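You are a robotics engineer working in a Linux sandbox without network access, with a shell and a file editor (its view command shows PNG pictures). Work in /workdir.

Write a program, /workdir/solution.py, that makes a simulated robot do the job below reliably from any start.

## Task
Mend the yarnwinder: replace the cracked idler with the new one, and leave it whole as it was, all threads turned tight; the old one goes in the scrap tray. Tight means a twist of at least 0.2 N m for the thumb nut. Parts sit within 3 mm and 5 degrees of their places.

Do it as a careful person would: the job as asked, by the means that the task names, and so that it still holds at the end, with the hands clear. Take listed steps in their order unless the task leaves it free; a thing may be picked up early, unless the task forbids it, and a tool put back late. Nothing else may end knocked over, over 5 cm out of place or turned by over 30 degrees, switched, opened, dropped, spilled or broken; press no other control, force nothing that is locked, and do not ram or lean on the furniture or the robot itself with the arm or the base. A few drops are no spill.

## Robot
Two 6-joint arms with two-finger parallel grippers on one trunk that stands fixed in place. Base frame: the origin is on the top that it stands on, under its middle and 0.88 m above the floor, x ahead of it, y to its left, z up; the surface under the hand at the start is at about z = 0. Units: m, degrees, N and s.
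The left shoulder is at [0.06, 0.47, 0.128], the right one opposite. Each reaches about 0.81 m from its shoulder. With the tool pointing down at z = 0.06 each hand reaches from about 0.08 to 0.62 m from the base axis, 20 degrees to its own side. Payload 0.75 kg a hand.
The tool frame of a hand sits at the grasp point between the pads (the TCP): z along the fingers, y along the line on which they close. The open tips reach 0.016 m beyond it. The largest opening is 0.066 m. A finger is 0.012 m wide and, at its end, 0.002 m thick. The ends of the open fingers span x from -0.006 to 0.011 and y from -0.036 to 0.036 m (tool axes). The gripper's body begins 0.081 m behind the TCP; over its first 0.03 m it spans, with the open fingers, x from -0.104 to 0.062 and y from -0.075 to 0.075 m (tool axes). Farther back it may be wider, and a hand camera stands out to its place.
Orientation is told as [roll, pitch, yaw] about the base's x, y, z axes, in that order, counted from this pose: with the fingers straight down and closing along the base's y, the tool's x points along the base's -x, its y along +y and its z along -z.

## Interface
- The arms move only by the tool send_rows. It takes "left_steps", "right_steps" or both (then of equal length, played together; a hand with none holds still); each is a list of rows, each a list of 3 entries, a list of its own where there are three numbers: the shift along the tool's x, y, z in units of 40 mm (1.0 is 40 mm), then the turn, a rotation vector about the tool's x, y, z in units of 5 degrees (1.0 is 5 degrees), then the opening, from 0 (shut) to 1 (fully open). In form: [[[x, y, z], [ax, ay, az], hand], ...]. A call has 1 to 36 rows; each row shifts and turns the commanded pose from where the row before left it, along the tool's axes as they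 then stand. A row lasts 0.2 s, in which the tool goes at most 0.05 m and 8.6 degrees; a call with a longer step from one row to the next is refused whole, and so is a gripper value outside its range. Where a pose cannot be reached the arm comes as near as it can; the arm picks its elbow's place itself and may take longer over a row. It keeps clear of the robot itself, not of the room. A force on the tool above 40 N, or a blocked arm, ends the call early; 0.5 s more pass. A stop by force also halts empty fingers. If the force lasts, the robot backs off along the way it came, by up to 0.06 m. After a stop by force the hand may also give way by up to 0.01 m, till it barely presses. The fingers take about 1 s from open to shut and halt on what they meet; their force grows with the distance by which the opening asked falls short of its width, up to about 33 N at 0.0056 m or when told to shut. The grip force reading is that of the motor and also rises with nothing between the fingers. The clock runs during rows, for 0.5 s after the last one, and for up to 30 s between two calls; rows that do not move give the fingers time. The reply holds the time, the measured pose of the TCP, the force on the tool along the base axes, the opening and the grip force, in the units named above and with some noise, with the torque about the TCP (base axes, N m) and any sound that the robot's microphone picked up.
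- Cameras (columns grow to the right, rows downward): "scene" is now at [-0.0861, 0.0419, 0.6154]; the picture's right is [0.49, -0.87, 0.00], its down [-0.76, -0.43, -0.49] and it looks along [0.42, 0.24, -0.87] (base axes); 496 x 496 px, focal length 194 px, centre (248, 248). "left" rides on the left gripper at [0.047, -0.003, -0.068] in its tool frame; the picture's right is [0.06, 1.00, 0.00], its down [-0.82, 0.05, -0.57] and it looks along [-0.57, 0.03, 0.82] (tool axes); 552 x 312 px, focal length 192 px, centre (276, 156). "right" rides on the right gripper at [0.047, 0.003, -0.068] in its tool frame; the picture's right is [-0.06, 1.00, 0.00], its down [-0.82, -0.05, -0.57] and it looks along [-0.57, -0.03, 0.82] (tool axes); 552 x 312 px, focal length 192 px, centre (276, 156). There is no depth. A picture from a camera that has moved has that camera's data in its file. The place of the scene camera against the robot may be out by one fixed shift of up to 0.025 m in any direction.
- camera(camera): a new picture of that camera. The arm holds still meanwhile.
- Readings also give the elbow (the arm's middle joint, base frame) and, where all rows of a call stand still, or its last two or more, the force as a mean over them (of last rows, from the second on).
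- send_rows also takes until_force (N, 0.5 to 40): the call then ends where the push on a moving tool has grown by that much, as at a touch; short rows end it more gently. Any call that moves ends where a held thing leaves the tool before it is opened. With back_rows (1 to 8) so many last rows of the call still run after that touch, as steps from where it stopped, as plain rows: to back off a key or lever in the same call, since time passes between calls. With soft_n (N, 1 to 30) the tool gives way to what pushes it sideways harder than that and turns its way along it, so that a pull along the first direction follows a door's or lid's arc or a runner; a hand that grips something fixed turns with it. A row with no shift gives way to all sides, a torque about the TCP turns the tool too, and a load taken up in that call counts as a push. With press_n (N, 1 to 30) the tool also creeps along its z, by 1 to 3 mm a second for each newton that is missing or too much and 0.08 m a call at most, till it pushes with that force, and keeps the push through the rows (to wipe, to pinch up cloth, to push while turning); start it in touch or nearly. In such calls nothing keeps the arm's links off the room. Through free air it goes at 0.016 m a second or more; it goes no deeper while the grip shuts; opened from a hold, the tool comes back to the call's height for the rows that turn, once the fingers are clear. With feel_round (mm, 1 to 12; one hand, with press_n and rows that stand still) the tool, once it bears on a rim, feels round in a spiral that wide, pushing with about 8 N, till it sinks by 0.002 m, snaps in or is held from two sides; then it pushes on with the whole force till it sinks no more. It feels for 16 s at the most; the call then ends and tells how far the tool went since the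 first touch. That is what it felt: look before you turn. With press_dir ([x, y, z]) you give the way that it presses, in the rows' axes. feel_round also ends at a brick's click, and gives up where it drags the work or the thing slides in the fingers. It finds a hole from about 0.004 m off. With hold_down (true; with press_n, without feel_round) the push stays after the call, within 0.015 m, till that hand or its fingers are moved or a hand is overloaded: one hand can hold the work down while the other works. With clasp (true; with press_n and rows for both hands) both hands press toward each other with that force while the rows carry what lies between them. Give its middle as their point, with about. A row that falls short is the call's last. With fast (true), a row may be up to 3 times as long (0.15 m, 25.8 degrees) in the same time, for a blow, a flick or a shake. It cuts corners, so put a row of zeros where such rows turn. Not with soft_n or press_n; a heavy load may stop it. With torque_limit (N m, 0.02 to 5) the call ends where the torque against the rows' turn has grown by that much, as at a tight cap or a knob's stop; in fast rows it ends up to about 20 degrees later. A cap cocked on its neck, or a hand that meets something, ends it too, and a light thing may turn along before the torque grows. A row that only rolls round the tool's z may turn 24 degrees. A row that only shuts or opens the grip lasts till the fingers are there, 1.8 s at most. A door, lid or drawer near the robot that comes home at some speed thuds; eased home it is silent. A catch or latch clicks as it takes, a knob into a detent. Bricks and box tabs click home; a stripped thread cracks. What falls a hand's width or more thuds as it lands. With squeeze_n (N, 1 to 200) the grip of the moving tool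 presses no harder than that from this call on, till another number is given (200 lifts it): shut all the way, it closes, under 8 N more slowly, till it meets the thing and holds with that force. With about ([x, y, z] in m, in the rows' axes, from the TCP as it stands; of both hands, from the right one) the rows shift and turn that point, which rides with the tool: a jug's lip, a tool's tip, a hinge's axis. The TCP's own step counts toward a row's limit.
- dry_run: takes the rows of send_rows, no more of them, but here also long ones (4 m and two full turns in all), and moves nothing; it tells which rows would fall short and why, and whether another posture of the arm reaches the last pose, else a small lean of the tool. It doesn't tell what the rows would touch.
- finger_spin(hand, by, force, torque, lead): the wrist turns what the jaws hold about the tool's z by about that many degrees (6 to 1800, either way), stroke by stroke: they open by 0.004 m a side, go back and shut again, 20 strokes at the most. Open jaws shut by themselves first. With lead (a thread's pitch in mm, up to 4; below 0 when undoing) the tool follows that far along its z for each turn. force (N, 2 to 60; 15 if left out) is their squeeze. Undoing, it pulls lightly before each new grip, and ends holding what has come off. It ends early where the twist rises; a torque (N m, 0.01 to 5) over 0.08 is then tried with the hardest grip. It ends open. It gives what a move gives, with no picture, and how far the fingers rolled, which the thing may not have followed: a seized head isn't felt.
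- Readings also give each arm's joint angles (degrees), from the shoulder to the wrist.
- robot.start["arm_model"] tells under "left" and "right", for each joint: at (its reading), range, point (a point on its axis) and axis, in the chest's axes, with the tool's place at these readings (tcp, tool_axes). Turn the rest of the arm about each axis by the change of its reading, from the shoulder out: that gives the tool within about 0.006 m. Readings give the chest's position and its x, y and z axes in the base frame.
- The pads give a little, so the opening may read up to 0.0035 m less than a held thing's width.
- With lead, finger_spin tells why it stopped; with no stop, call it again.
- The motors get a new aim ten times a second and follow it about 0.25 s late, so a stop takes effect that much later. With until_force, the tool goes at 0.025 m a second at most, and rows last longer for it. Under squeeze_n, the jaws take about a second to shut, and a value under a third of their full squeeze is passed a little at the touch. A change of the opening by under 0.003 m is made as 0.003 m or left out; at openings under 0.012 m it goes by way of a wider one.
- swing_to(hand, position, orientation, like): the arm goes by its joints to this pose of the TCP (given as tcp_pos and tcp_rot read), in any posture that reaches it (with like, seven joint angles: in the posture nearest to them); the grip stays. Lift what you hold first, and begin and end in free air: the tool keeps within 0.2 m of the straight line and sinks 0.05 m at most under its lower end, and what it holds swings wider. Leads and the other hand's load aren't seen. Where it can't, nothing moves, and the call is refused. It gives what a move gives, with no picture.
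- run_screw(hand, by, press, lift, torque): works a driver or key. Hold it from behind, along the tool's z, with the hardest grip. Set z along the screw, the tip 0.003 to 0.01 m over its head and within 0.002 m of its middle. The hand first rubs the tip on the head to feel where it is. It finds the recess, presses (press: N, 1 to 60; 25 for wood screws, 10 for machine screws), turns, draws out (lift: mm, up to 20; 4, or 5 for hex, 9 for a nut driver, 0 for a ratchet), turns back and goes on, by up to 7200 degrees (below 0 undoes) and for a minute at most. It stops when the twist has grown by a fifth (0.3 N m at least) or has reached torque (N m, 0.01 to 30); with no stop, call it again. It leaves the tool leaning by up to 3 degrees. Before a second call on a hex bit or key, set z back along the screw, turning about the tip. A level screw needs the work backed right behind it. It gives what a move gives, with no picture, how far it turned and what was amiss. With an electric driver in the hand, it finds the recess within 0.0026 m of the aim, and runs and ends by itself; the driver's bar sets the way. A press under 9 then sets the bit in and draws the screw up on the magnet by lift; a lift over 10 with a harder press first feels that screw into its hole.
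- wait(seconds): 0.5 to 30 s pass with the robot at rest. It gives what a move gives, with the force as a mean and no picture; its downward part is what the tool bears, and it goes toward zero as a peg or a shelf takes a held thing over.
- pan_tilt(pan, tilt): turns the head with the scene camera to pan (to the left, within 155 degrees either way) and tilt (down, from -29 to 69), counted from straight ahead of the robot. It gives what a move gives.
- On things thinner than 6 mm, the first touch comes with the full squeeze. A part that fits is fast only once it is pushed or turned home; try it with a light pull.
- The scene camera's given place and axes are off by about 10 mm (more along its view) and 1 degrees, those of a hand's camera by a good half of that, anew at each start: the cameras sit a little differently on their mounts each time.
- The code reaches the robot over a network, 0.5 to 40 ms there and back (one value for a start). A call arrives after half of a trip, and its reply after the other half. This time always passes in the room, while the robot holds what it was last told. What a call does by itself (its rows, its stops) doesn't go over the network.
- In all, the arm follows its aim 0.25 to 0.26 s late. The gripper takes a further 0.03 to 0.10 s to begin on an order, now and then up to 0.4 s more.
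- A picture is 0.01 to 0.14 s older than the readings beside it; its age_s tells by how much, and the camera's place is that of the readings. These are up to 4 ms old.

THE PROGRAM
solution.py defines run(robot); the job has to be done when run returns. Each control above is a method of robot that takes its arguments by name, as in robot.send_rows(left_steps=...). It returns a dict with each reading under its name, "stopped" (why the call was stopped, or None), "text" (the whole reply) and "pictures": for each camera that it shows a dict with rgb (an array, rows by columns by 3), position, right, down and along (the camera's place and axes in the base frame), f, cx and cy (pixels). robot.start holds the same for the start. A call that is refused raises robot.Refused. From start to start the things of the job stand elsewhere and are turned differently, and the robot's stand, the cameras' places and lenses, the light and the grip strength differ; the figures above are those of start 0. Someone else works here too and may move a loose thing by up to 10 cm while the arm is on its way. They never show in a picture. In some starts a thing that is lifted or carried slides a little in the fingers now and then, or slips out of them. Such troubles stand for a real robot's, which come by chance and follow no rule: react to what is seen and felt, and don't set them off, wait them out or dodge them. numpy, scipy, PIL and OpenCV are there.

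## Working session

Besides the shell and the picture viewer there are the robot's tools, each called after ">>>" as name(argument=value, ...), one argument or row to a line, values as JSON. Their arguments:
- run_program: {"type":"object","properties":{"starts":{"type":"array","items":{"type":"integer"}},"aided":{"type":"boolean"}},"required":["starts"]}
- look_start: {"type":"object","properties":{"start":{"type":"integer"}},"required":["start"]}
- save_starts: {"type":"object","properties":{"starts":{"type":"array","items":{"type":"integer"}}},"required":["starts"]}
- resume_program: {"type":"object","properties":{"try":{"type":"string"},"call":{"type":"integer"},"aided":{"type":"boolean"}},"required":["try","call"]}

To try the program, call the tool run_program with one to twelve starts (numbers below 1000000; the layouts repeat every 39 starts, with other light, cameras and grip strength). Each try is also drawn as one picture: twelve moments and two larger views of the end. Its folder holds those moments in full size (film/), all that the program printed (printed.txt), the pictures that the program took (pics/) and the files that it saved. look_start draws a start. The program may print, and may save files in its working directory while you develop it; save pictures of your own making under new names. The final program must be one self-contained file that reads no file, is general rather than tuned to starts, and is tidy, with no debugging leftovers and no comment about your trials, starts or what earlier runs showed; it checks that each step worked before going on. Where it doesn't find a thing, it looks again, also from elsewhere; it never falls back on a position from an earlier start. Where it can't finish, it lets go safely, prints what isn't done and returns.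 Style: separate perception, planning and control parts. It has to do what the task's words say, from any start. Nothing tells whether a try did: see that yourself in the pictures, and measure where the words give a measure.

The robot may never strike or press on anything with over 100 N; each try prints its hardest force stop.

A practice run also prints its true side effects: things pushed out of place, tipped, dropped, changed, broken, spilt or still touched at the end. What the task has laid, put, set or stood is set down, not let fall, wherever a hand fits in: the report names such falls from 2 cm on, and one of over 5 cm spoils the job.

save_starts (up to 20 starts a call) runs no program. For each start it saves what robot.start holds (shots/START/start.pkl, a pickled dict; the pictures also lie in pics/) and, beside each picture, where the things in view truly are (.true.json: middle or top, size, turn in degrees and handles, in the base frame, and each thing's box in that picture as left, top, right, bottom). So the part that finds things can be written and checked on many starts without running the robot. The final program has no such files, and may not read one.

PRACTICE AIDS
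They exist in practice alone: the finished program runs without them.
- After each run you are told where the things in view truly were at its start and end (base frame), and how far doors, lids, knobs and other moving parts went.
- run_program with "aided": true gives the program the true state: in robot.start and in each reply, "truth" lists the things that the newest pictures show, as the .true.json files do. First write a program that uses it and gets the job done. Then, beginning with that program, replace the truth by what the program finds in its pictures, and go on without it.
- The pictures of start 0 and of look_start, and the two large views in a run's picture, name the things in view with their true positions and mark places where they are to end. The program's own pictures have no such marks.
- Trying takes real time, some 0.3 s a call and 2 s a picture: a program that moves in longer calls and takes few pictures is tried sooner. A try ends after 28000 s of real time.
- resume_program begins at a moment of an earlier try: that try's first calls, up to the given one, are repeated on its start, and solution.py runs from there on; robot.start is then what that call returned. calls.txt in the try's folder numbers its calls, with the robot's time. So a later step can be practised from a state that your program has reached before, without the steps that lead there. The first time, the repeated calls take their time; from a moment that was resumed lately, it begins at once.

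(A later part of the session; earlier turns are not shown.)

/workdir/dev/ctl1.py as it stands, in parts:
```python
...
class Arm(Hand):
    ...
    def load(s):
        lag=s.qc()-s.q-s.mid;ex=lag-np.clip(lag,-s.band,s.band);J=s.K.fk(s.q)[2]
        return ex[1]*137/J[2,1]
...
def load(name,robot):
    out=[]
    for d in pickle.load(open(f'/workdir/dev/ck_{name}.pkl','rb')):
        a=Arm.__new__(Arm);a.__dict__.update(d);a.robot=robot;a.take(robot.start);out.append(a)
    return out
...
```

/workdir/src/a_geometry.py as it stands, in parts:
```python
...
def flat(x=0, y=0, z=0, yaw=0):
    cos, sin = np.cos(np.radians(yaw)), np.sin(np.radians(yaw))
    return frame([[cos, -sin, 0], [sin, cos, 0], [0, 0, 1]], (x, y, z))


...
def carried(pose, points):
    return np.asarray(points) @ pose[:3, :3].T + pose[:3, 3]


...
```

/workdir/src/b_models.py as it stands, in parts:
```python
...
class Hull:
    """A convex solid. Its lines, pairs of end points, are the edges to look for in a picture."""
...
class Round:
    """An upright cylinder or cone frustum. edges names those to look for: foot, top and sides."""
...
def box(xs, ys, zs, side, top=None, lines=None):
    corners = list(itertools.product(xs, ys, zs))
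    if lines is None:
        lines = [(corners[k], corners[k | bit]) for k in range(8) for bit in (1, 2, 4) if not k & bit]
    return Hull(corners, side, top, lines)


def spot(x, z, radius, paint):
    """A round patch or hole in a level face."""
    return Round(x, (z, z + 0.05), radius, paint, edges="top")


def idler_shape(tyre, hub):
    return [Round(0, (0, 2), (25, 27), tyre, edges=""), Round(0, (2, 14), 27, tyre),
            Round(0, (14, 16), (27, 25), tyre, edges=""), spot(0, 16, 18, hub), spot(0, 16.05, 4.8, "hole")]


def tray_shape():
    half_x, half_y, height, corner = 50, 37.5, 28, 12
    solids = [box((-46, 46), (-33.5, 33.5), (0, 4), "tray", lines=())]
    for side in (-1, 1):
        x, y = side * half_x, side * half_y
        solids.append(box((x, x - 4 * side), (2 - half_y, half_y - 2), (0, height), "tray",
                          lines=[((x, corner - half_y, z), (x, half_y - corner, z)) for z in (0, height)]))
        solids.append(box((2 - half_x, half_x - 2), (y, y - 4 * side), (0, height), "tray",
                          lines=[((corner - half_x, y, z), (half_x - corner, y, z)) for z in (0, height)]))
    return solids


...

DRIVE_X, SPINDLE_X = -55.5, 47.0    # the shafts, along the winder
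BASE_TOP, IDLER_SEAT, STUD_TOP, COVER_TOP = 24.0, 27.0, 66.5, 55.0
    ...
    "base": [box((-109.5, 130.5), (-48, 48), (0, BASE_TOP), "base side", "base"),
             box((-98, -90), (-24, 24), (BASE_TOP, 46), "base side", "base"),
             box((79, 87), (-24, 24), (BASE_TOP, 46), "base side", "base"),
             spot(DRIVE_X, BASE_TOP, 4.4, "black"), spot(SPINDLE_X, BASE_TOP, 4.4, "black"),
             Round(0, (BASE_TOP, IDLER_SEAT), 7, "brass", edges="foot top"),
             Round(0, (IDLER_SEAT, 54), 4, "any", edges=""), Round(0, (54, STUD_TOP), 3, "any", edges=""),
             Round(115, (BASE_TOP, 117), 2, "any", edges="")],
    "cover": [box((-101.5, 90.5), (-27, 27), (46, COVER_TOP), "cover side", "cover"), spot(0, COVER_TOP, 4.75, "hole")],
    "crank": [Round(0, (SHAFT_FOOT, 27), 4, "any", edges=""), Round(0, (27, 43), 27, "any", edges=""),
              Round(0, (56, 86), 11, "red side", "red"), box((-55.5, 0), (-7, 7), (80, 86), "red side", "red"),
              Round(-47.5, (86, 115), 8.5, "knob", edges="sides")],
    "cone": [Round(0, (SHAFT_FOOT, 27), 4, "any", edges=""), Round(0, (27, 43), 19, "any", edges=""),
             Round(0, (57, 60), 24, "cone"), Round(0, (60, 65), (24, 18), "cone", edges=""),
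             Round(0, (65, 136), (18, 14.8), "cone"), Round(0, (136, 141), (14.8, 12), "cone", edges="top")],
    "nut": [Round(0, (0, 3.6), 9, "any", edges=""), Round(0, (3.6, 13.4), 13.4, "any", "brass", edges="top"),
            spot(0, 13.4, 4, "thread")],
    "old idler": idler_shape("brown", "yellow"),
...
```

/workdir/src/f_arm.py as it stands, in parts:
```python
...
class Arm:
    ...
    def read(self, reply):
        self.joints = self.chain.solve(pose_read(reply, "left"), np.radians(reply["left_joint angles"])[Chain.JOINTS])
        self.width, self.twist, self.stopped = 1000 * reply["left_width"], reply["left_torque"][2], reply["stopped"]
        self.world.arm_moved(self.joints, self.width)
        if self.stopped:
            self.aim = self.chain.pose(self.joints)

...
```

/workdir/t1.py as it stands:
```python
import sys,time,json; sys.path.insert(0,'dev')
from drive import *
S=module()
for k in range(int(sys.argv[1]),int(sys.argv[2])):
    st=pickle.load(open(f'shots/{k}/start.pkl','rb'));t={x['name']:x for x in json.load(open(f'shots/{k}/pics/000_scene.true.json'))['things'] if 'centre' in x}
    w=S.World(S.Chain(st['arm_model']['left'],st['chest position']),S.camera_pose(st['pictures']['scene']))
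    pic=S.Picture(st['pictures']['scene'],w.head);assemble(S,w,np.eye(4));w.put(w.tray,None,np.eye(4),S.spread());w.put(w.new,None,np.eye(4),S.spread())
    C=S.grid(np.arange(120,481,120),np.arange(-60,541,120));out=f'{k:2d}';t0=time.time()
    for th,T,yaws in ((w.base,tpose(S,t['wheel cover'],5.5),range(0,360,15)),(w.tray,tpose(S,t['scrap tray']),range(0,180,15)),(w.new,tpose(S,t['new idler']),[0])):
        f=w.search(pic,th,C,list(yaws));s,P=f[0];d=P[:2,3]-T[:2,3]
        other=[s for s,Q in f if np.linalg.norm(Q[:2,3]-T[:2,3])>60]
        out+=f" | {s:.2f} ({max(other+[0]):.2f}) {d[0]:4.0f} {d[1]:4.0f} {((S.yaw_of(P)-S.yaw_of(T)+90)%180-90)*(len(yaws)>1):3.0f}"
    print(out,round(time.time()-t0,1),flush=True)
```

View /workdir/start0/pics/000_scene.png

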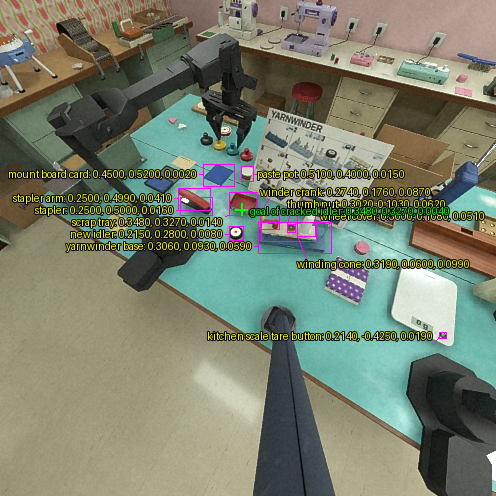

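```bash
cd /workdir; python3 - <<'E'
import re
p='src/b_models.py';s=open(p).read()
s=s.replace('''    return [Round(0, (0, 2), (25, 27), tyre, edges=""), Round(0, (2, 14), 27, tyre),
            Round(0, (14, 16), (27, 25), tyre, edges=""), spot(0, 16, 18, hub), spot(0, 16.05, 4.8, "hole")]''',
'''    return [Round(0, (0, 1.1), (26, 27), tyre, edges=""), Round(0, (1.1, 14), 27, tyre),
            Round(0, (14, 15.5), (27, 25), tyre, edges=""), spot(0, 15.5, 18.5, hub), spot(0, 15.55, 5.6, "hole")]''')
s=s.replace('''    half_x, half_y, height, corner = 50, 37.5, 28, 12
    solids = [box((-46, 46), (-33.5, 33.5), (0, 4), "tray", lines=())]
    for side in (-1, 1):
        x, y = side * half_x, side * half_y
        solids.append(box((x, x - 4 * side), (2 - half_y, half_y - 2), (0, height), "tray",
                          lines=[((x, corner - half_y, z), (x, half_y - corner, z)) for z in (0, height)]))
        solids.append(box((2 - half_x, half_x - 2), (y, y - 4 * side), (0, height), "tray",
                          lines=[((corner - half_x, y, z), (half_x - corner, y, z)) for z in (0, height)]))
    return solids
''','''    solids = [box((-45, 45), (-32, 32), (0, 4), "tray", lines=())]
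    for yaw in (0, 90, 180, 270):
        foot, rim, half = (36, 37.5, 48) if yaw % 180 else (49.4, 49.9, 35.5)
        faces = [(foot, 0), (rim, 28)]
        corners = [(x - inward, y, z) for x, z in faces for inward in (0, 4) for y in (-half, half)]
        lines = [((x, 10 - half, z), (x, half - 10, z)) for x, z in faces]
        solids.append(Hull(carried(flat(yaw=yaw), corners), "tray", lines=carried(flat(yaw=yaw), lines)))
    return solids
''')
s=s.replace('DRIVE_X, SPINDLE_X = -55.5, 47.0','DRIVE_X, SPINDLE_X = -55.4, 47.0')
s=s.replace('box((-98, -90), (-24, 24), (BASE_TOP, 46)','box((-101.2, -90), (-27, 27), (BASE_TOP, 45.8)')
s=s.replace('box((79, 87), (-24, 24), (BASE_TOP, 46)','box((79.1, 90.5), (-27, 27), (BASE_TOP, 45.8)')
s=s.replace('Round(0, (BASE_TOP, IDLER_SEAT), 7, "brass"','Round(0, (BASE_TOP, 26.2), 9, "brass"')
s=s.replace('Round(0, (IDLER_SEAT, 54), 4, "any"','Round(0, (26.2, 54), 4, "any"')
s=s.replace('spot(0, COVER_TOP, 4.75, "hole")','spot(0, COVER_TOP, 5.7, "hole")')
s=s.replace('Round(-47.5, (86, 115), 8.5,','Round(-47.5, (86, 115), 8.1,')
s=s.replace('''Round(0, (57, 60), 24, "cone"), Round(0, (60, 65), (24, 18), "cone", edges=""),
             Round(0, (65, 136), (18, 14.8), "cone"), Round(0, (136, 141), (14.8, 12), "cone", edges="top")]''','''Round(0, (57, 60), 24, "cone", edges="top"), Round(0, (60, 65), (24, 17.6), "cone", edges=""),
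             Round(0, (65, 136), (17.6, 14.55), "cone"), Round(0, (136, 140.5), (14.55, 12.3), "cone", edges="top")]''')
s=s.replace('spot(0, 13.4, 4, "thread")','spot(0, 13.4, 4.3, "thread")')
open(p,'w').write(s)
E
(python3 t1.py 0 20 > /tmp/a.txt &  python3 t1.py 20 40 > /tmp/b.txt; wait); cat /tmp/a.txt /tmp/b.txt; cat t2.py
```

```text
 0 | 0.68 (0.00)   21    1  -3 | 0.57 (0.44)   26    2  -8 | 0.63 (0.40)   25   -2   0 10.1
 1 | 0.73 (0.40)    2   21  -1 | 0.53 (0.44)    0   26  -2 | 0.56 (0.46)    2   20   0 10.2
 2 | 0.69 (0.00)    2  -21  -2 | 0.65 (0.44)    4  -20  -1 | 0.60 (0.39)    6  -24   0 10.4
 3 | 0.74 (0.46)   -9   -3   1 | 0.63 (0.45)  -12  -12  -2 | 0.63 (0.44)   -8  -14   0 10.3
 4 | 0.77 (0.00)    0  -17  -1 | 0.57 (0.44)    1  -24  -2 | 0.61 (0.38)    3  -22   0 10.4
 5 | 0.75 (0.42)   -1   13  -4 | 0.55 (0.44)    1   13  -3 | 0.62 (0.43)   -0   12   0 10.2
 6 | 0.78 (0.39)  -16    1   2 | 0.55 (0.44)  -22    1  -3 | 0.63 (0.42)  -24   -2   0 10.3
 7 | 0.75 (0.00)    7    4  -1 | 0.58 (0.44)    9    8  -7 | 0.64 (0.42)    6    2  -0 10.2
 8 | 0.77 (0.42)    0   -1   1 | 0.62 (0.44)   -2   -1  -3 | 0.57 (0.46)   -0   -4   0 10.6
 9 | 0.70 (0.41)  -17  -11  -3 | 0.52 (0.43)  -18  -24   0 | 0.50 (0.40)  -14  -18  -0 10.2
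10 | 0.71 (0.00)   -2    3   1 | 0.58 (0.44)   -4   -2   1 | 0.64 (0.41)   -6    0   0 10.3
11 | 0.68 (0.39)   -9  -11  -1 | 0.60 (0.44)  -13   -8  -5 | 0.63 (0.45)  -10  -12   0 10.4
12 | 0.74 (0.43)  -19   18   3 | 0.58 (0.44)  -28   18  -2 | 0.66 (0.39)  -28   16   0 10.4
13 | 0.74 (0.00)   -9    2  -1 | 0.55 (0.44)   -9   -4   2 | 0.60 (0.41)   -9   -2   0 10.2
14 | 0.77 (0.47)  -14  -19   0 | 0.56 (0.43)  -15  -16   6 | 0.70 (0.42)  -18  -22  -0 10.3
15 | 0.68 (0.43)    4    8   2 | 0.52 (0.44)    7    4  -2 | 0.58 (0.41)    2    3   0 10.4
16 | 0.72 (0.42)  -11   23  -1 | 0.55 (0.44)  -13   26 -13 | 0.63 (0.43)  -12   24   0 10.6
17 | 0.72 (0.43)   -2  -12   1 | 0.53 (0.45)    1  -10   0 | 0.61 (0.44)   -2  -12   0 10.4
18 | 0.70 (0.41)   -2  -14   0 | 0.61 (0.00)   -1  -15  -3 | 0.59 (0.45)   -6  -18   0 10.5
19 | 0.69 (0.00)  -10  -12   0 | 0.53 (0.44)  -22  -22  -6 | 0.67 (0.43)  -11  -22   0 10.4
20 | 0.67 (0.00)  -11    5  -1 | 0.48 (0.45)   -2    6  -6 | 0.56 (0.38)   -2    5   0 10.3
21 | 0.72 (0.43)   15   10  -2 | 0.57 (0.45)   18   10   0 | 0.59 (0.46)   19   10   0 10.2
22 | 0.69 (0.40)   -0   10  -1 | 0.55 (0.44)   -4   -0  -8 | 0.61 (0.41)   -6    4  -0 10.2
23 | 0.73 (0.45)   19    4   2 | 0.58 (0.43)   22   10  -3 | 0.67 (0.43)   16    4   0 10.5
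24 | 0.75 (0.39)    4   -9   1 | 0.56 (0.44)    2  -14  -1 | 0.58 (0.44)    2  -14  -0 10.5
25 | 0.75 (0.00)   -4    7   1 | 0.55 (0.44)   -6    2   3 | 0.55 (0.42)   -5    2  -0 10.3
26 | 0.71 (0.44)   -8   14   1 | 0.50 (0.45)   -3   18  -7 | 0.64 (0.40)  -12   18  -0 10.4
27 | 0.67 (0.44)  -19   -1   1 | 0.49 (0.45)  -28   -2  -6 | 0.61 (0.38)  -22   -2  -0 10.1
28 | 0.74 (0.42)    4   -2  -1 | 0.54 (0.44)   -4  -10 -90 | 0.63 (0.41)    4   -2  -0 10.4
29 | 0.70 (0.41)  -13    8   3 | 0.56 (0.44)  -14    5  -5 | 0.56 (0.43)  -19    2   0 10.3
30 | 0.72 (0.00)   13   -1   1 | 0.63 (0.44)    9   -7  -1 | 0.56 (0.41)   10   -8   0 10.3
31 | 0.77 (0.00)   -8   -3  -1 | 0.54 (0.44)   -0    4  -3 | 0.63 (0.43)   -6    0  -0 10.4
32 | 0.68 (0.00)    8    1   1 | 0.51 (0.44)   10    4   0 | 0.55 (0.36)    6    6  -0 10.4
33 | 0.71 (0.37)   -8    6   0 | 0.50 (0.44)  -13    1  -8 | 0.61 (0.41)  -10   -2   0 10.3
34 | 0.76 (0.00)    7   -3   0 | 0.63 (0.44)    8    0   4 | 0.57 (0.44)    4   -2  -0 10.1
35 | 0.74 (0.38)   -9    1   0 | 0.52 (0.44)  -11    4 -10 | 0.58 (0.45)  -11    0  -0 10.1
36 | 0.70 (0.43)   21    3  -0 | 0.64 (0.44)   28   10  -2 | 0.63 (0.42)   22    6  -0 10.6
37 | 0.73 (0.00)  -17   -5  -0 | 0.51 (0.44)  -33   -4 -20 | 0.65 (0.40)  -18   -8  -0 10.4
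38 | 0.68 (0.00)    9   -8   1 | 0.55 (0.44)    6   -8  -4 | 0.66 (0.43)    8  -13   0 10.7
39 | 0.69 (0.00)  -14   -7  -0 | 0.56 (0.44)  -16  -12   1 | 0.64 (0.40)  -12  -10   0 10.5
import sys,time,json; sys.path.insert(0,'dev')
from drive import *
import cv2
S=module()
def stats(w,pic,acc):
    things,bodies=w.scene(pic.camera);g=1 if pic.camera is w.head else 3
    px=S.grid(np.arange(0,pic.size[0],g),np.arange(0,pic.size[1],g));d,pa,ix=S.cast(bodies,pic.rays(px));H=len(np.arange(0,pic.size[1],g));pa=pa.reshape(H,-1).astype(np.uint8)
    pure=cv2.erode(pa,np.ones((3,3)))==cv2.dilate(pa,np.ones((3,3))) if g==3 else pa>=0
    near=cv2.dilate((ix>0).reshape(H,-1).astype(np.uint8),np.ones((9,9)))>0
    rgb=255*pic.light[::g,::g]**(1/2.2)
    for n,i in S.PAINT.items():
        m=pure&(pa==i)&near
        if m.sum()>3: acc.setdefault((pic.camera.name,n),[]).append(rgb[m][np.random.permutation(m.sum())[:60]])
def process(run,acc=None,views=None,verbose=True):
    log=logof(run);st=log[0][2];t=truth(st)
    w=S.World(S.Chain(st['arm_model']['left'],st['chest position']),S.camera_pose(st['pictures']['scene']));a=S.Arm(type('R',(),dict(start=st))(),w)
    W=tpose(S,t['wheel cover'],5.5);Y=tpose(S,t['scrap tray']);N=tpose(S,t['new idler'])
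    pic=S.Picture(st['pictures']['left'],w.camera);sh=w.fit(pic,[w.hand],(25,16,12,8,5,3,2,2));out=f'{run} fing {sh[w.hand]:.2f}'
    assemble(S,w,W);w.put(w.tray,None,Y,S.spread(6,.1,.05,2));w.put(w.new,None,N,S.spread(6,.1,.05));k=0;ims=[]
    for n,kw,r in log[1:]:
        if n!='camera': a.read(r);continue
        pic=S.Picture(r['pictures']['left'],w.camera);old=w.hand.pose
        if k==0:
            s,P=w.search(pic,w.base,[W[:2,3]],list(range(0,360,15)))[0];w.put(w.base,None,P,S.spread(30,.1,.05,10));out+=f' find {s:.2f}'
        sub=[w.base,w.cover,w.crank,w.cone,w.nut] if k<5 else [w.tray] if k<8 else [w.new]
        before=sub[0].seen_from(w.hand)
        sh=w.fit(pic,sub+[w.hand]*(k<5));d=S.step_between(before,sub[0].seen_from(w.hand))
        out+=f' |{np.linalg.norm(d[:3]):.1f} {sh[sub[0]]:.2f} {w.agreement(pic,sub[0]):.2f}';k+=1
        if acc is not None: stats(w,pic,acc)
        if views is not None: views.append((pic,[(x.name,x.seen_from(w.camera),x.solids) for x in w.scene(w.camera)[0]],[x.name for x in sub]))
        ims.append(overlay(S,w,pic,1.4))
    pic=S.Picture(st['pictures']['scene'],w.head);s,P=w.search(pic,w.base,[W[:2,3]],list(range(0,360,15)))[0]
    w.head.local=S.flat(*(w.base.pose-P)[:2,3])@w.head.local;sh=w.fit(pic,[w.base,w.cover,w.tray,w.new],(4,3,2,2));ims.append(overlay(S,w,pic,2)[300:737,250:1023])
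    if acc is not None: stats(w,pic,acc)
    if verbose: print(out);print('    err',*[np.r_[(th.pose-T)[:2,3],S.wrapped(S.yaw_of(th.pose)-S.yaw_of(T))].round(1) for th,T in ((w.base,W),(w.tray,Y),(w.new,N))],np.degrees(w.bias).round(1),S.step_between(S.CAMERA_MOUNT,w.camera.local)*[1,1,1,57,57,57])
    return ims
RUNS=[f'027_start{k}/' for k in (1,5,9,14,22,27,31,36)]
if __name__=='__main__':
    acc={};views=[]
    for run in RUNS:
        ims=process(run[:-1]+'' if 0 else run.rstrip('/'),acc,views)
        if run==RUNS[1]: sheet([ims[i] for i in (0,4,6,7,9,11)],2)
    for (c,n),v in sorted(acc.items(),key=lambda x:x[0][::-1]):
        v=np.vstack(v);sh=S.shade(v);print(c,n,len(v),np.median(v,0).round(),(np.percentile(sh,84,axis=0)-np.percentile(sh,16,axis=0))/2)
```

```bash
cd /workdir; python3 - <<'E'
import pickle,json,numpy as np
np.set_printoptions(precision=0,suppress=True,linewidth=200)
s=pickle.load(open('shots/0/start.pkl','rb'));print(s['arm_model']['left'])
for k in range(39):
    s=pickle.load(open(f'shots/{k}/start.pkl','rb'));t={x['name']:x for x in json.load(open(f'shots/{k}/pics/000_scene.true.json'))['things'] if 'centre' in x}
    f=lambda n:np.r_[np.array(t[n]['centre'][:2])*1000,t[n]['yaw']]
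    W=f('thumb nut');b=np.degrees(np.arctan2(W[1]-470,W[0]-60))
    print(k,np.array(s['left_tcp_pos'])*1000,np.array(s['left_tcp_rot']),np.array(s['right_tcp_pos'])*1000,'W',W,'rel',round(W[2]-b),'r',round(np.hypot(W[1]-470,W[0]-60)),'Y',f('scrap tray'),'N',f('new idler')[:2])
E
```

```text
{'at': [18.33, -8.49, 0.01, 91.73, -0.04, 97.36, 18.2], 'range': [[-175.0, 175.0], [-104.0, 70.0], [0.0, 0.0], [2.0, 178.0], [-175.0, 175.0], [-105.0, 126.0], [-175.0, 175.0]], 'point': [[0.06, 0.47, -0.048], [0.06, 0.47, 0.0], [0.06, 0.47, 0.0], [0.0738, 0.4654, 0.3055], [0.2624, 0.403, 0.3291], [0.3566, 0.3718, 0.3409], [0.3556, 0.3722, 0.2362]], 'axis': [[0.0, 0.0, -1.0], [0.3144, 0.9493, 0.0], [0.0, 0.0, 0.0], [0.3144, 0.9493, 0.0], [-0.9427, 0.3122, -0.1179], [0.3143, 0.9493, 0.0007], [0.0095, -0.0038, 0.9999]], 'slides': [False, False, False, False, False, False, False], 'tcp': [0.3548, 0.3725, 0.1412], 'tool_axes': [[-1.0, 0.0012, 0.0088], [0.0013, 1.0, 0.0038], [-0.0088, 0.0038, -1.0]]}
0 [355. 372. 269.] [ 0.  0. -0.] [ 301. -470.  326.] W [302. 103. -69.] rel -12 r 440 Y [348. 327. -82.] N [215. 280.]
1 [367. 431. 269.] [0. 0. 0.] [ 301. -470.  326.] W [253. 104. -83.] rel -21 r 414 Y [361. 297. -88.] N [248. 335.]
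2 [340. 245. 269.] [0. 0. 0.] [278. -84. 299.] W [ 304.   25. -124.] rel -63 r 508 Y [341. 211. 166.] N [221. 226.]
3 [324. 384. 332.] [ 0.  0. -0.] [ 300. -470.  326.] W [182. 181. -58.] rel 9 r 314 Y [356. 270.  83.] N [231. 377.]
4 [253. 389. 356.] [0. 0. 0.] [ 300. -470.  326.] W [ 216.  154. -158.] rel -94 r 352 Y [350. 309. -94.] N [225. 334.]
5 [272. 410. 324.] [ 0.  0. -0.] [ 301. -470.  326.] W [138. 146. -83.] rel -7 r 333 Y [332. 344. -99.] N [219. 310.]
6 [321. 471. 352.] [ 0.  0. -0.] [ 300. -470.  326.] W [211.  80. -44.] rel 25 r 418 Y [353. 350. -87.] N [237. 339.]
7 [312. 425. 269.] [ 0.  1. -0.] [ 301. -470.  326.] W [304. 112. -95.] rel -39 r 433 Y [339. 328. -95.] N [208. 311.]
8 [269. 409. 363.] [0. 0. 0.] [ 300. -470.  326.] W [232. 118. -67.] rel -3 r 392 Y [341. 352.  66.] N [218. 314.]
9 [359. 453. 270.] [0. 0. 0.] [ 301. -470.  326.] W [ 172.   79. -108.] rel -34 r 407 Y [ 350.  268. -129.] N [233. 330.]
10 [249. 337. 384.] [0. 0. 0.] [ 300. -470.  326.] W [218.  81. -43.] rel 25 r 420 Y [ 334.  334. -112.] N [203. 290.]
11 [327. 261. 269.] [ 0.  0. -0.] [288. -39. 267.] W [282.  22. -83.] rel -19 r 500 Y [343. 209.  80.] N [212. 275.]
12 [355. 404. 270.] [ 0.  0. -0.] [ 300. -470.  326.] W [ 174.  101. -111.] rel -38 r 386 Y [ 351.  269. -166.] N [243. 298.]
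13 [293. 438. 340.] [0. 0. 0.] [ 301. -470.  326.] W [ 180.   77. -104.] rel -31 r 411 Y [351. 316. -17.] N [220. 290.]
14 [262. 326. 353.] [ 0.  0. -0.] [ 300. -470.  326.] W [160. 109. -60.] rel 15 r 375 Y [ 360.  270. -105.] N [223. 306.]
15 [268. 322. 331.] [0. 0. 0.] [ 300. -470.  326.] W [195.  87. -98.] rel -27 r 406 Y [320. 259. -94.] N [205. 258.]
16 [273. 318. 336.] [0. 0. 0.] [ 301. -470.  326.] W [154. 140. -83.] rel -9 r 343 Y [355. 310. -65.] N [212. 341.]
17 [234. 347. 378.] [ 0.  0. -0.] [ 301. -470.  327.] W [267. 120. -79.] rel -20 r 407 Y [323. 354. -96.] N [225. 294.]
18 [268. 231. 334.] [0. 0. 0.] [289. -28. 267.] W [239.  50. -63.] rel 4 r 457 Y [322. 258. -84.] N [208. 271.]
19 [309. 470. 270.] [ 0.  0. -0.] [ 300. -470.  326.] W [207.  89. -69.] rel 0 r 408 Y [369. 307. -84.] N [211. 285.]
20 [330. 423. 292.] [ 0.  0. -0.] [ 300. -470.  326.] W [ 316.  114. -104.] rel -50 r 438 Y [349. 303. -81.] N [212. 335.]
21 [301. 397. 270.] [ 0.  0. -0.] [ 300. -470.  326.] W [236. 134. -61.] rel 1 r 379 Y [ 337.  341. -102.] N [220. 377.]
22 [274. 225. 326.] [0. 0. 0.] [283. -63. 267.] W [213.  18. -56.] rel 15 r 477 Y [333. 278. -79.] N [226. 284.]
23 [292. 358. 310.] [0. 0. 0.] [ 300. -470.  326.] W [163.  78. -80.] rel -5 r 405 Y [354. 280.   9.] N [230. 270.]
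24 [279. 433. 291.] [0. 0. 0.] [ 300. -470.  326.] W [ 248.  111. -115.] rel -53 r 405 Y [320. 318. -89.] N [213. 318.]
25 [370. 469. 269.] [0. 1. 0.] [ 300. -470.  326.] W [154. 131. -94.] rel -19 r 352 Y [344. 354. 168.] N [237. 367.]
26 [347. 306. 269.] [0. 0. 0.] [ 300. -470.  326.] W [273.  71. -55.] rel 7 r 452 Y [333. 299. -77.] N [228. 333.]
27 [274. 316. 332.] [ 0.  0. -0.] [288. -39. 266.] W [297.  73. -58.] rel 1 r 462 Y [359. 341. -81.] N [208. 344.]
28 [338. 385. 320.] [0. 0. 0.] [ 300. -470.  326.] W [133. 111. -83.] rel -4 r 366 Y [363. 257. -12.] N [242. 300.]
29 [288. 207. 300.] [ 0.  0. -0.] [ 301. -470.  327.] W [290.  55. -87.] rel -26 r 474 Y [337. 271. -82.] N [211. 262.]
30 [340. 460. 314.] [-0.  0.  0.] [ 300. -470.  326.] W [158.  66. -88.] rel -12 r 416 Y [354. 313.  88.] N [263. 330.]
31 [307. 322. 269.] [0. 0. 0.] [ 300. -470.  326.] W [174. 111. -47.] rel 25 r 377 Y [359. 303. -99.] N [260. 282.]
32 [257. 370. 336.] [0. 0. 0.] [ 300. -470.  326.] W [285. 122. -55.] rel 2 r 414 Y [ 355.  315. -111.] N [212. 336.]
33 [344. 482. 290.] [0. 0. 0.] [ 300. -470.  326.] W [ 231.  149. -111.] rel -49 r 364 Y [ 304.  362. -175.] N [152. 367.]
34 [280. 434. 270.] [0. 0. 0.] [ 300. -470.  326.] W [166.  76. -96.] rel -21 r 408 Y [342. 270. 146.] N [225. 287.]
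35 [299. 292. 314.] [ 0.  0. -0.] [284. -59. 267.] W [ 276.   51. -111.] rel -48 r 471 Y [365. 256. -80.] N [219. 290.]
36 [276. 222. 300.] [0. 0. 0.] [287. -44. 268.] W [212.  22. -45.] rel 26 r 473 Y [347. 232.  89.] N [239. 221.]
37 [253. 334. 345.] [0. 0. 0.] [ 300. -470.  326.] W [226. 119. -36.] rel 29 r 388 Y [375. 303. -88.] N [228. 296.]
38 [382. 388. 269.] [ 0.  0. -0.] [ 301. -470.  326.] W [ 301.  104. -121.] rel -64 r 438 Y [345. 307. -71.] N [198. 301.]
```

```bash
cd /workdir; cat dev/ctl1.py | head -120; ls runs/026_start0 runs/023_start0
```

```text
from ctl0 import *
BAND1=np.radians([.13,.95,.42,.12,.2,.1])
class Arm(Hand):
    def __init__(s,robot,h='left',model=None):
        super().__init__(robot,h,model);s.C=s.fk(s.q)
        s.mid=np.zeros(6);s.band=BAND1.copy();s.P=np.tile(np.diag(np.radians([.5,.15])**2),(6,1,1));s.dir=np.zeros(6)
    def send(s,poses,ws=None,**kw):
        rows=[]
        for i,B in enumerate(poses):
            d=diff(s.C,B);rows.append([list(d[:3]/.04),list(np.degrees(d[3:])/5),s.w if ws is None else ws[i]]);s.C=B
        if ws is not None: s.w=ws[-1]
        r=s.take(s.robot.send_rows(**{s.h+'_steps':rows},**kw))
        if r['stopped']: s.C=s.fk(s.q);print('STOP',r['stopped'][:90])
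        return r
    def qc(s): return s.K.ik(s.C[:3,3],s.C[:3,:3],s.q)
    def lagd(s): return np.degrees(s.qc()-s.q).round(2)
    def swing(s,T):
        q=s.ik(T,s.q);C=s.fk(q)
        s.take(s.robot.swing_to(hand=s.h,position=list(C[:3,3]),orientation=list(rpy_of(C[:3,:3])),like=list(np.insert(np.degrees(q),2,0))));s.C=C
    def move(s,T,v=.025,tol=np.radians(.05),learn=True,**kw):
        A=s.pose();d=T[:3,3]-A[:3,3];rv=logm(A[:3,:3].T@T[:3,:3]);n=int(max(1,np.ceil(np.linalg.norm(d)/v),np.ceil(np.degrees(np.linalg.norm(rv))/5)))
        q=q0=s.q;sg=np.zeros(6);cmds=[];run=np.zeros(6)
        for i in range(1,n+1):
            q1=s.ik(frame(A[:3,:3]@expm(rv*i/n),A[:3,3]+d*i/n),q);m=np.abs(q1-q)>tol/n;new=np.where(m,np.sign(q1-q),sg)
            run=np.where(new==sg,run,0)+np.abs(q1-q);sg=new;cmds.append(s.fk(q1+s.mid+sg*s.band));q=q1
        for k in range(0,n,30): r=s.send(cmds[k:k+30],**kw)
        if learn and not r['stopped']:
            lag=s.qc()-s.q
            for j in range(6):
                s.P[j,0,0]+=np.radians(.03)**2+(np.linalg.norm(d)*np.radians(.7))**2
                if sg[j] and run[j]>np.radians(.25):
                    e=lag[j]-s.mid[j]-sg[j]*s.band[j]
                    if j in (1,2): s.mid[j]+=.6*np.clip(e,-.008,.008)
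        s.dir=sg;s.raw=s.qc()-s.q;return r
    def load(s):
        lag=s.qc()-s.q-s.mid;ex=lag-np.clip(lag,-s.band,s.band);J=s.K.fk(s.q)[2]
        return ex[1]*137/J[2,1]
    def ease(s,T,lim=3,step=.002,tag=None,W=None):
        for i in range(80):
            A=s.pose();d=T[2,3]-A[2,3]
            if i==0: z=A[2,3];g=np.sign(d)
            z=z+np.clip(T[2,3]-z,-step,step);B=T.copy();B[2,3]=z;s.move(B,learn=False)
            if tag: print('  ',tag,round(z*1000,1),s.err(B),s.lagd(),s.load().round(1))
            if s.load()*g>lim: return False
            if abs(z-T[2,3])<1e-6: return True
    def relax(s): return s.send([s.fk(s.q+s.mid)])
    def grip(s,w,still=0,**kw): return s.send([s.C]*(1+still),[w]*(1+still),**kw)
    def state(s): print('   mid',np.degrees(s.mid).round(2),'band',np.degrees(s.band).round(2),'lag',s.lagd())
def save(name,*hands): pickle.dump([{k:v for k,v in h.__dict__.items() if k not in('robot','r')} for h in hands],open(f'/workdir/dev/ck_{name}.pkl','wb'))
def load(name,robot):
    out=[]
    for d in pickle.load(open(f'/workdir/dev/ck_{name}.pkl','rb')):
        a=Arm.__new__(Arm);a.__dict__.update(d);a.robot=robot;a.take(robot.start);out.append(a)
    return out
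def setup0(robot):
    st=pickle.load(open('/workdir/shots/0/start.pkl','rb'))
    a=Arm(robot,model=st['arm_model']);a.X=nudge(X0,pickle.load(open('/workdir/dev/fp.pkl','rb'))[1][0]);a.off=np.radians([.87,.9,-.9,-3.9,1.95,.45])
    return a,flat(.302,.103,0,np.radians(-69))
W0=flat(.302,.103,0,np.radians(-69));I4=np.eye(4)
def path(s,poses,tol=np.radians(.05),**kw):
    q=s.q;sg=np.zeros(6);cmds=[]
    for T in poses:
        q1=s.ik(T,q);m=np.abs(q1-q)>tol;sg=np.where(m,np.sign(q1-q),0);cmds.append(s.fk(q1+s.mid+sg*s.band));q=q1
    for k in range(0,len(cmds),36):
        r=s.send(cmds[k:k+36],**kw)
        if r['stopped']: break
    return r
Arm.path=path
def things(robot):
    r=robot.camera(camera='left');return {t['name']:t for t in r['truth'] if 'centre' in t}
def tpose(t,dx=0): return flat(t['centre'][0],t['centre'][1],0,np.radians(t['yaw']))@flat(dx/1000,0)
runs/023_start0:
calls.txt
film
film.png
log.pkl
pics
printed.txt
solution.py

runs/026_start0:
calls.txt
film
film.png
log.pkl
pics
printed.txt
solution.py
```

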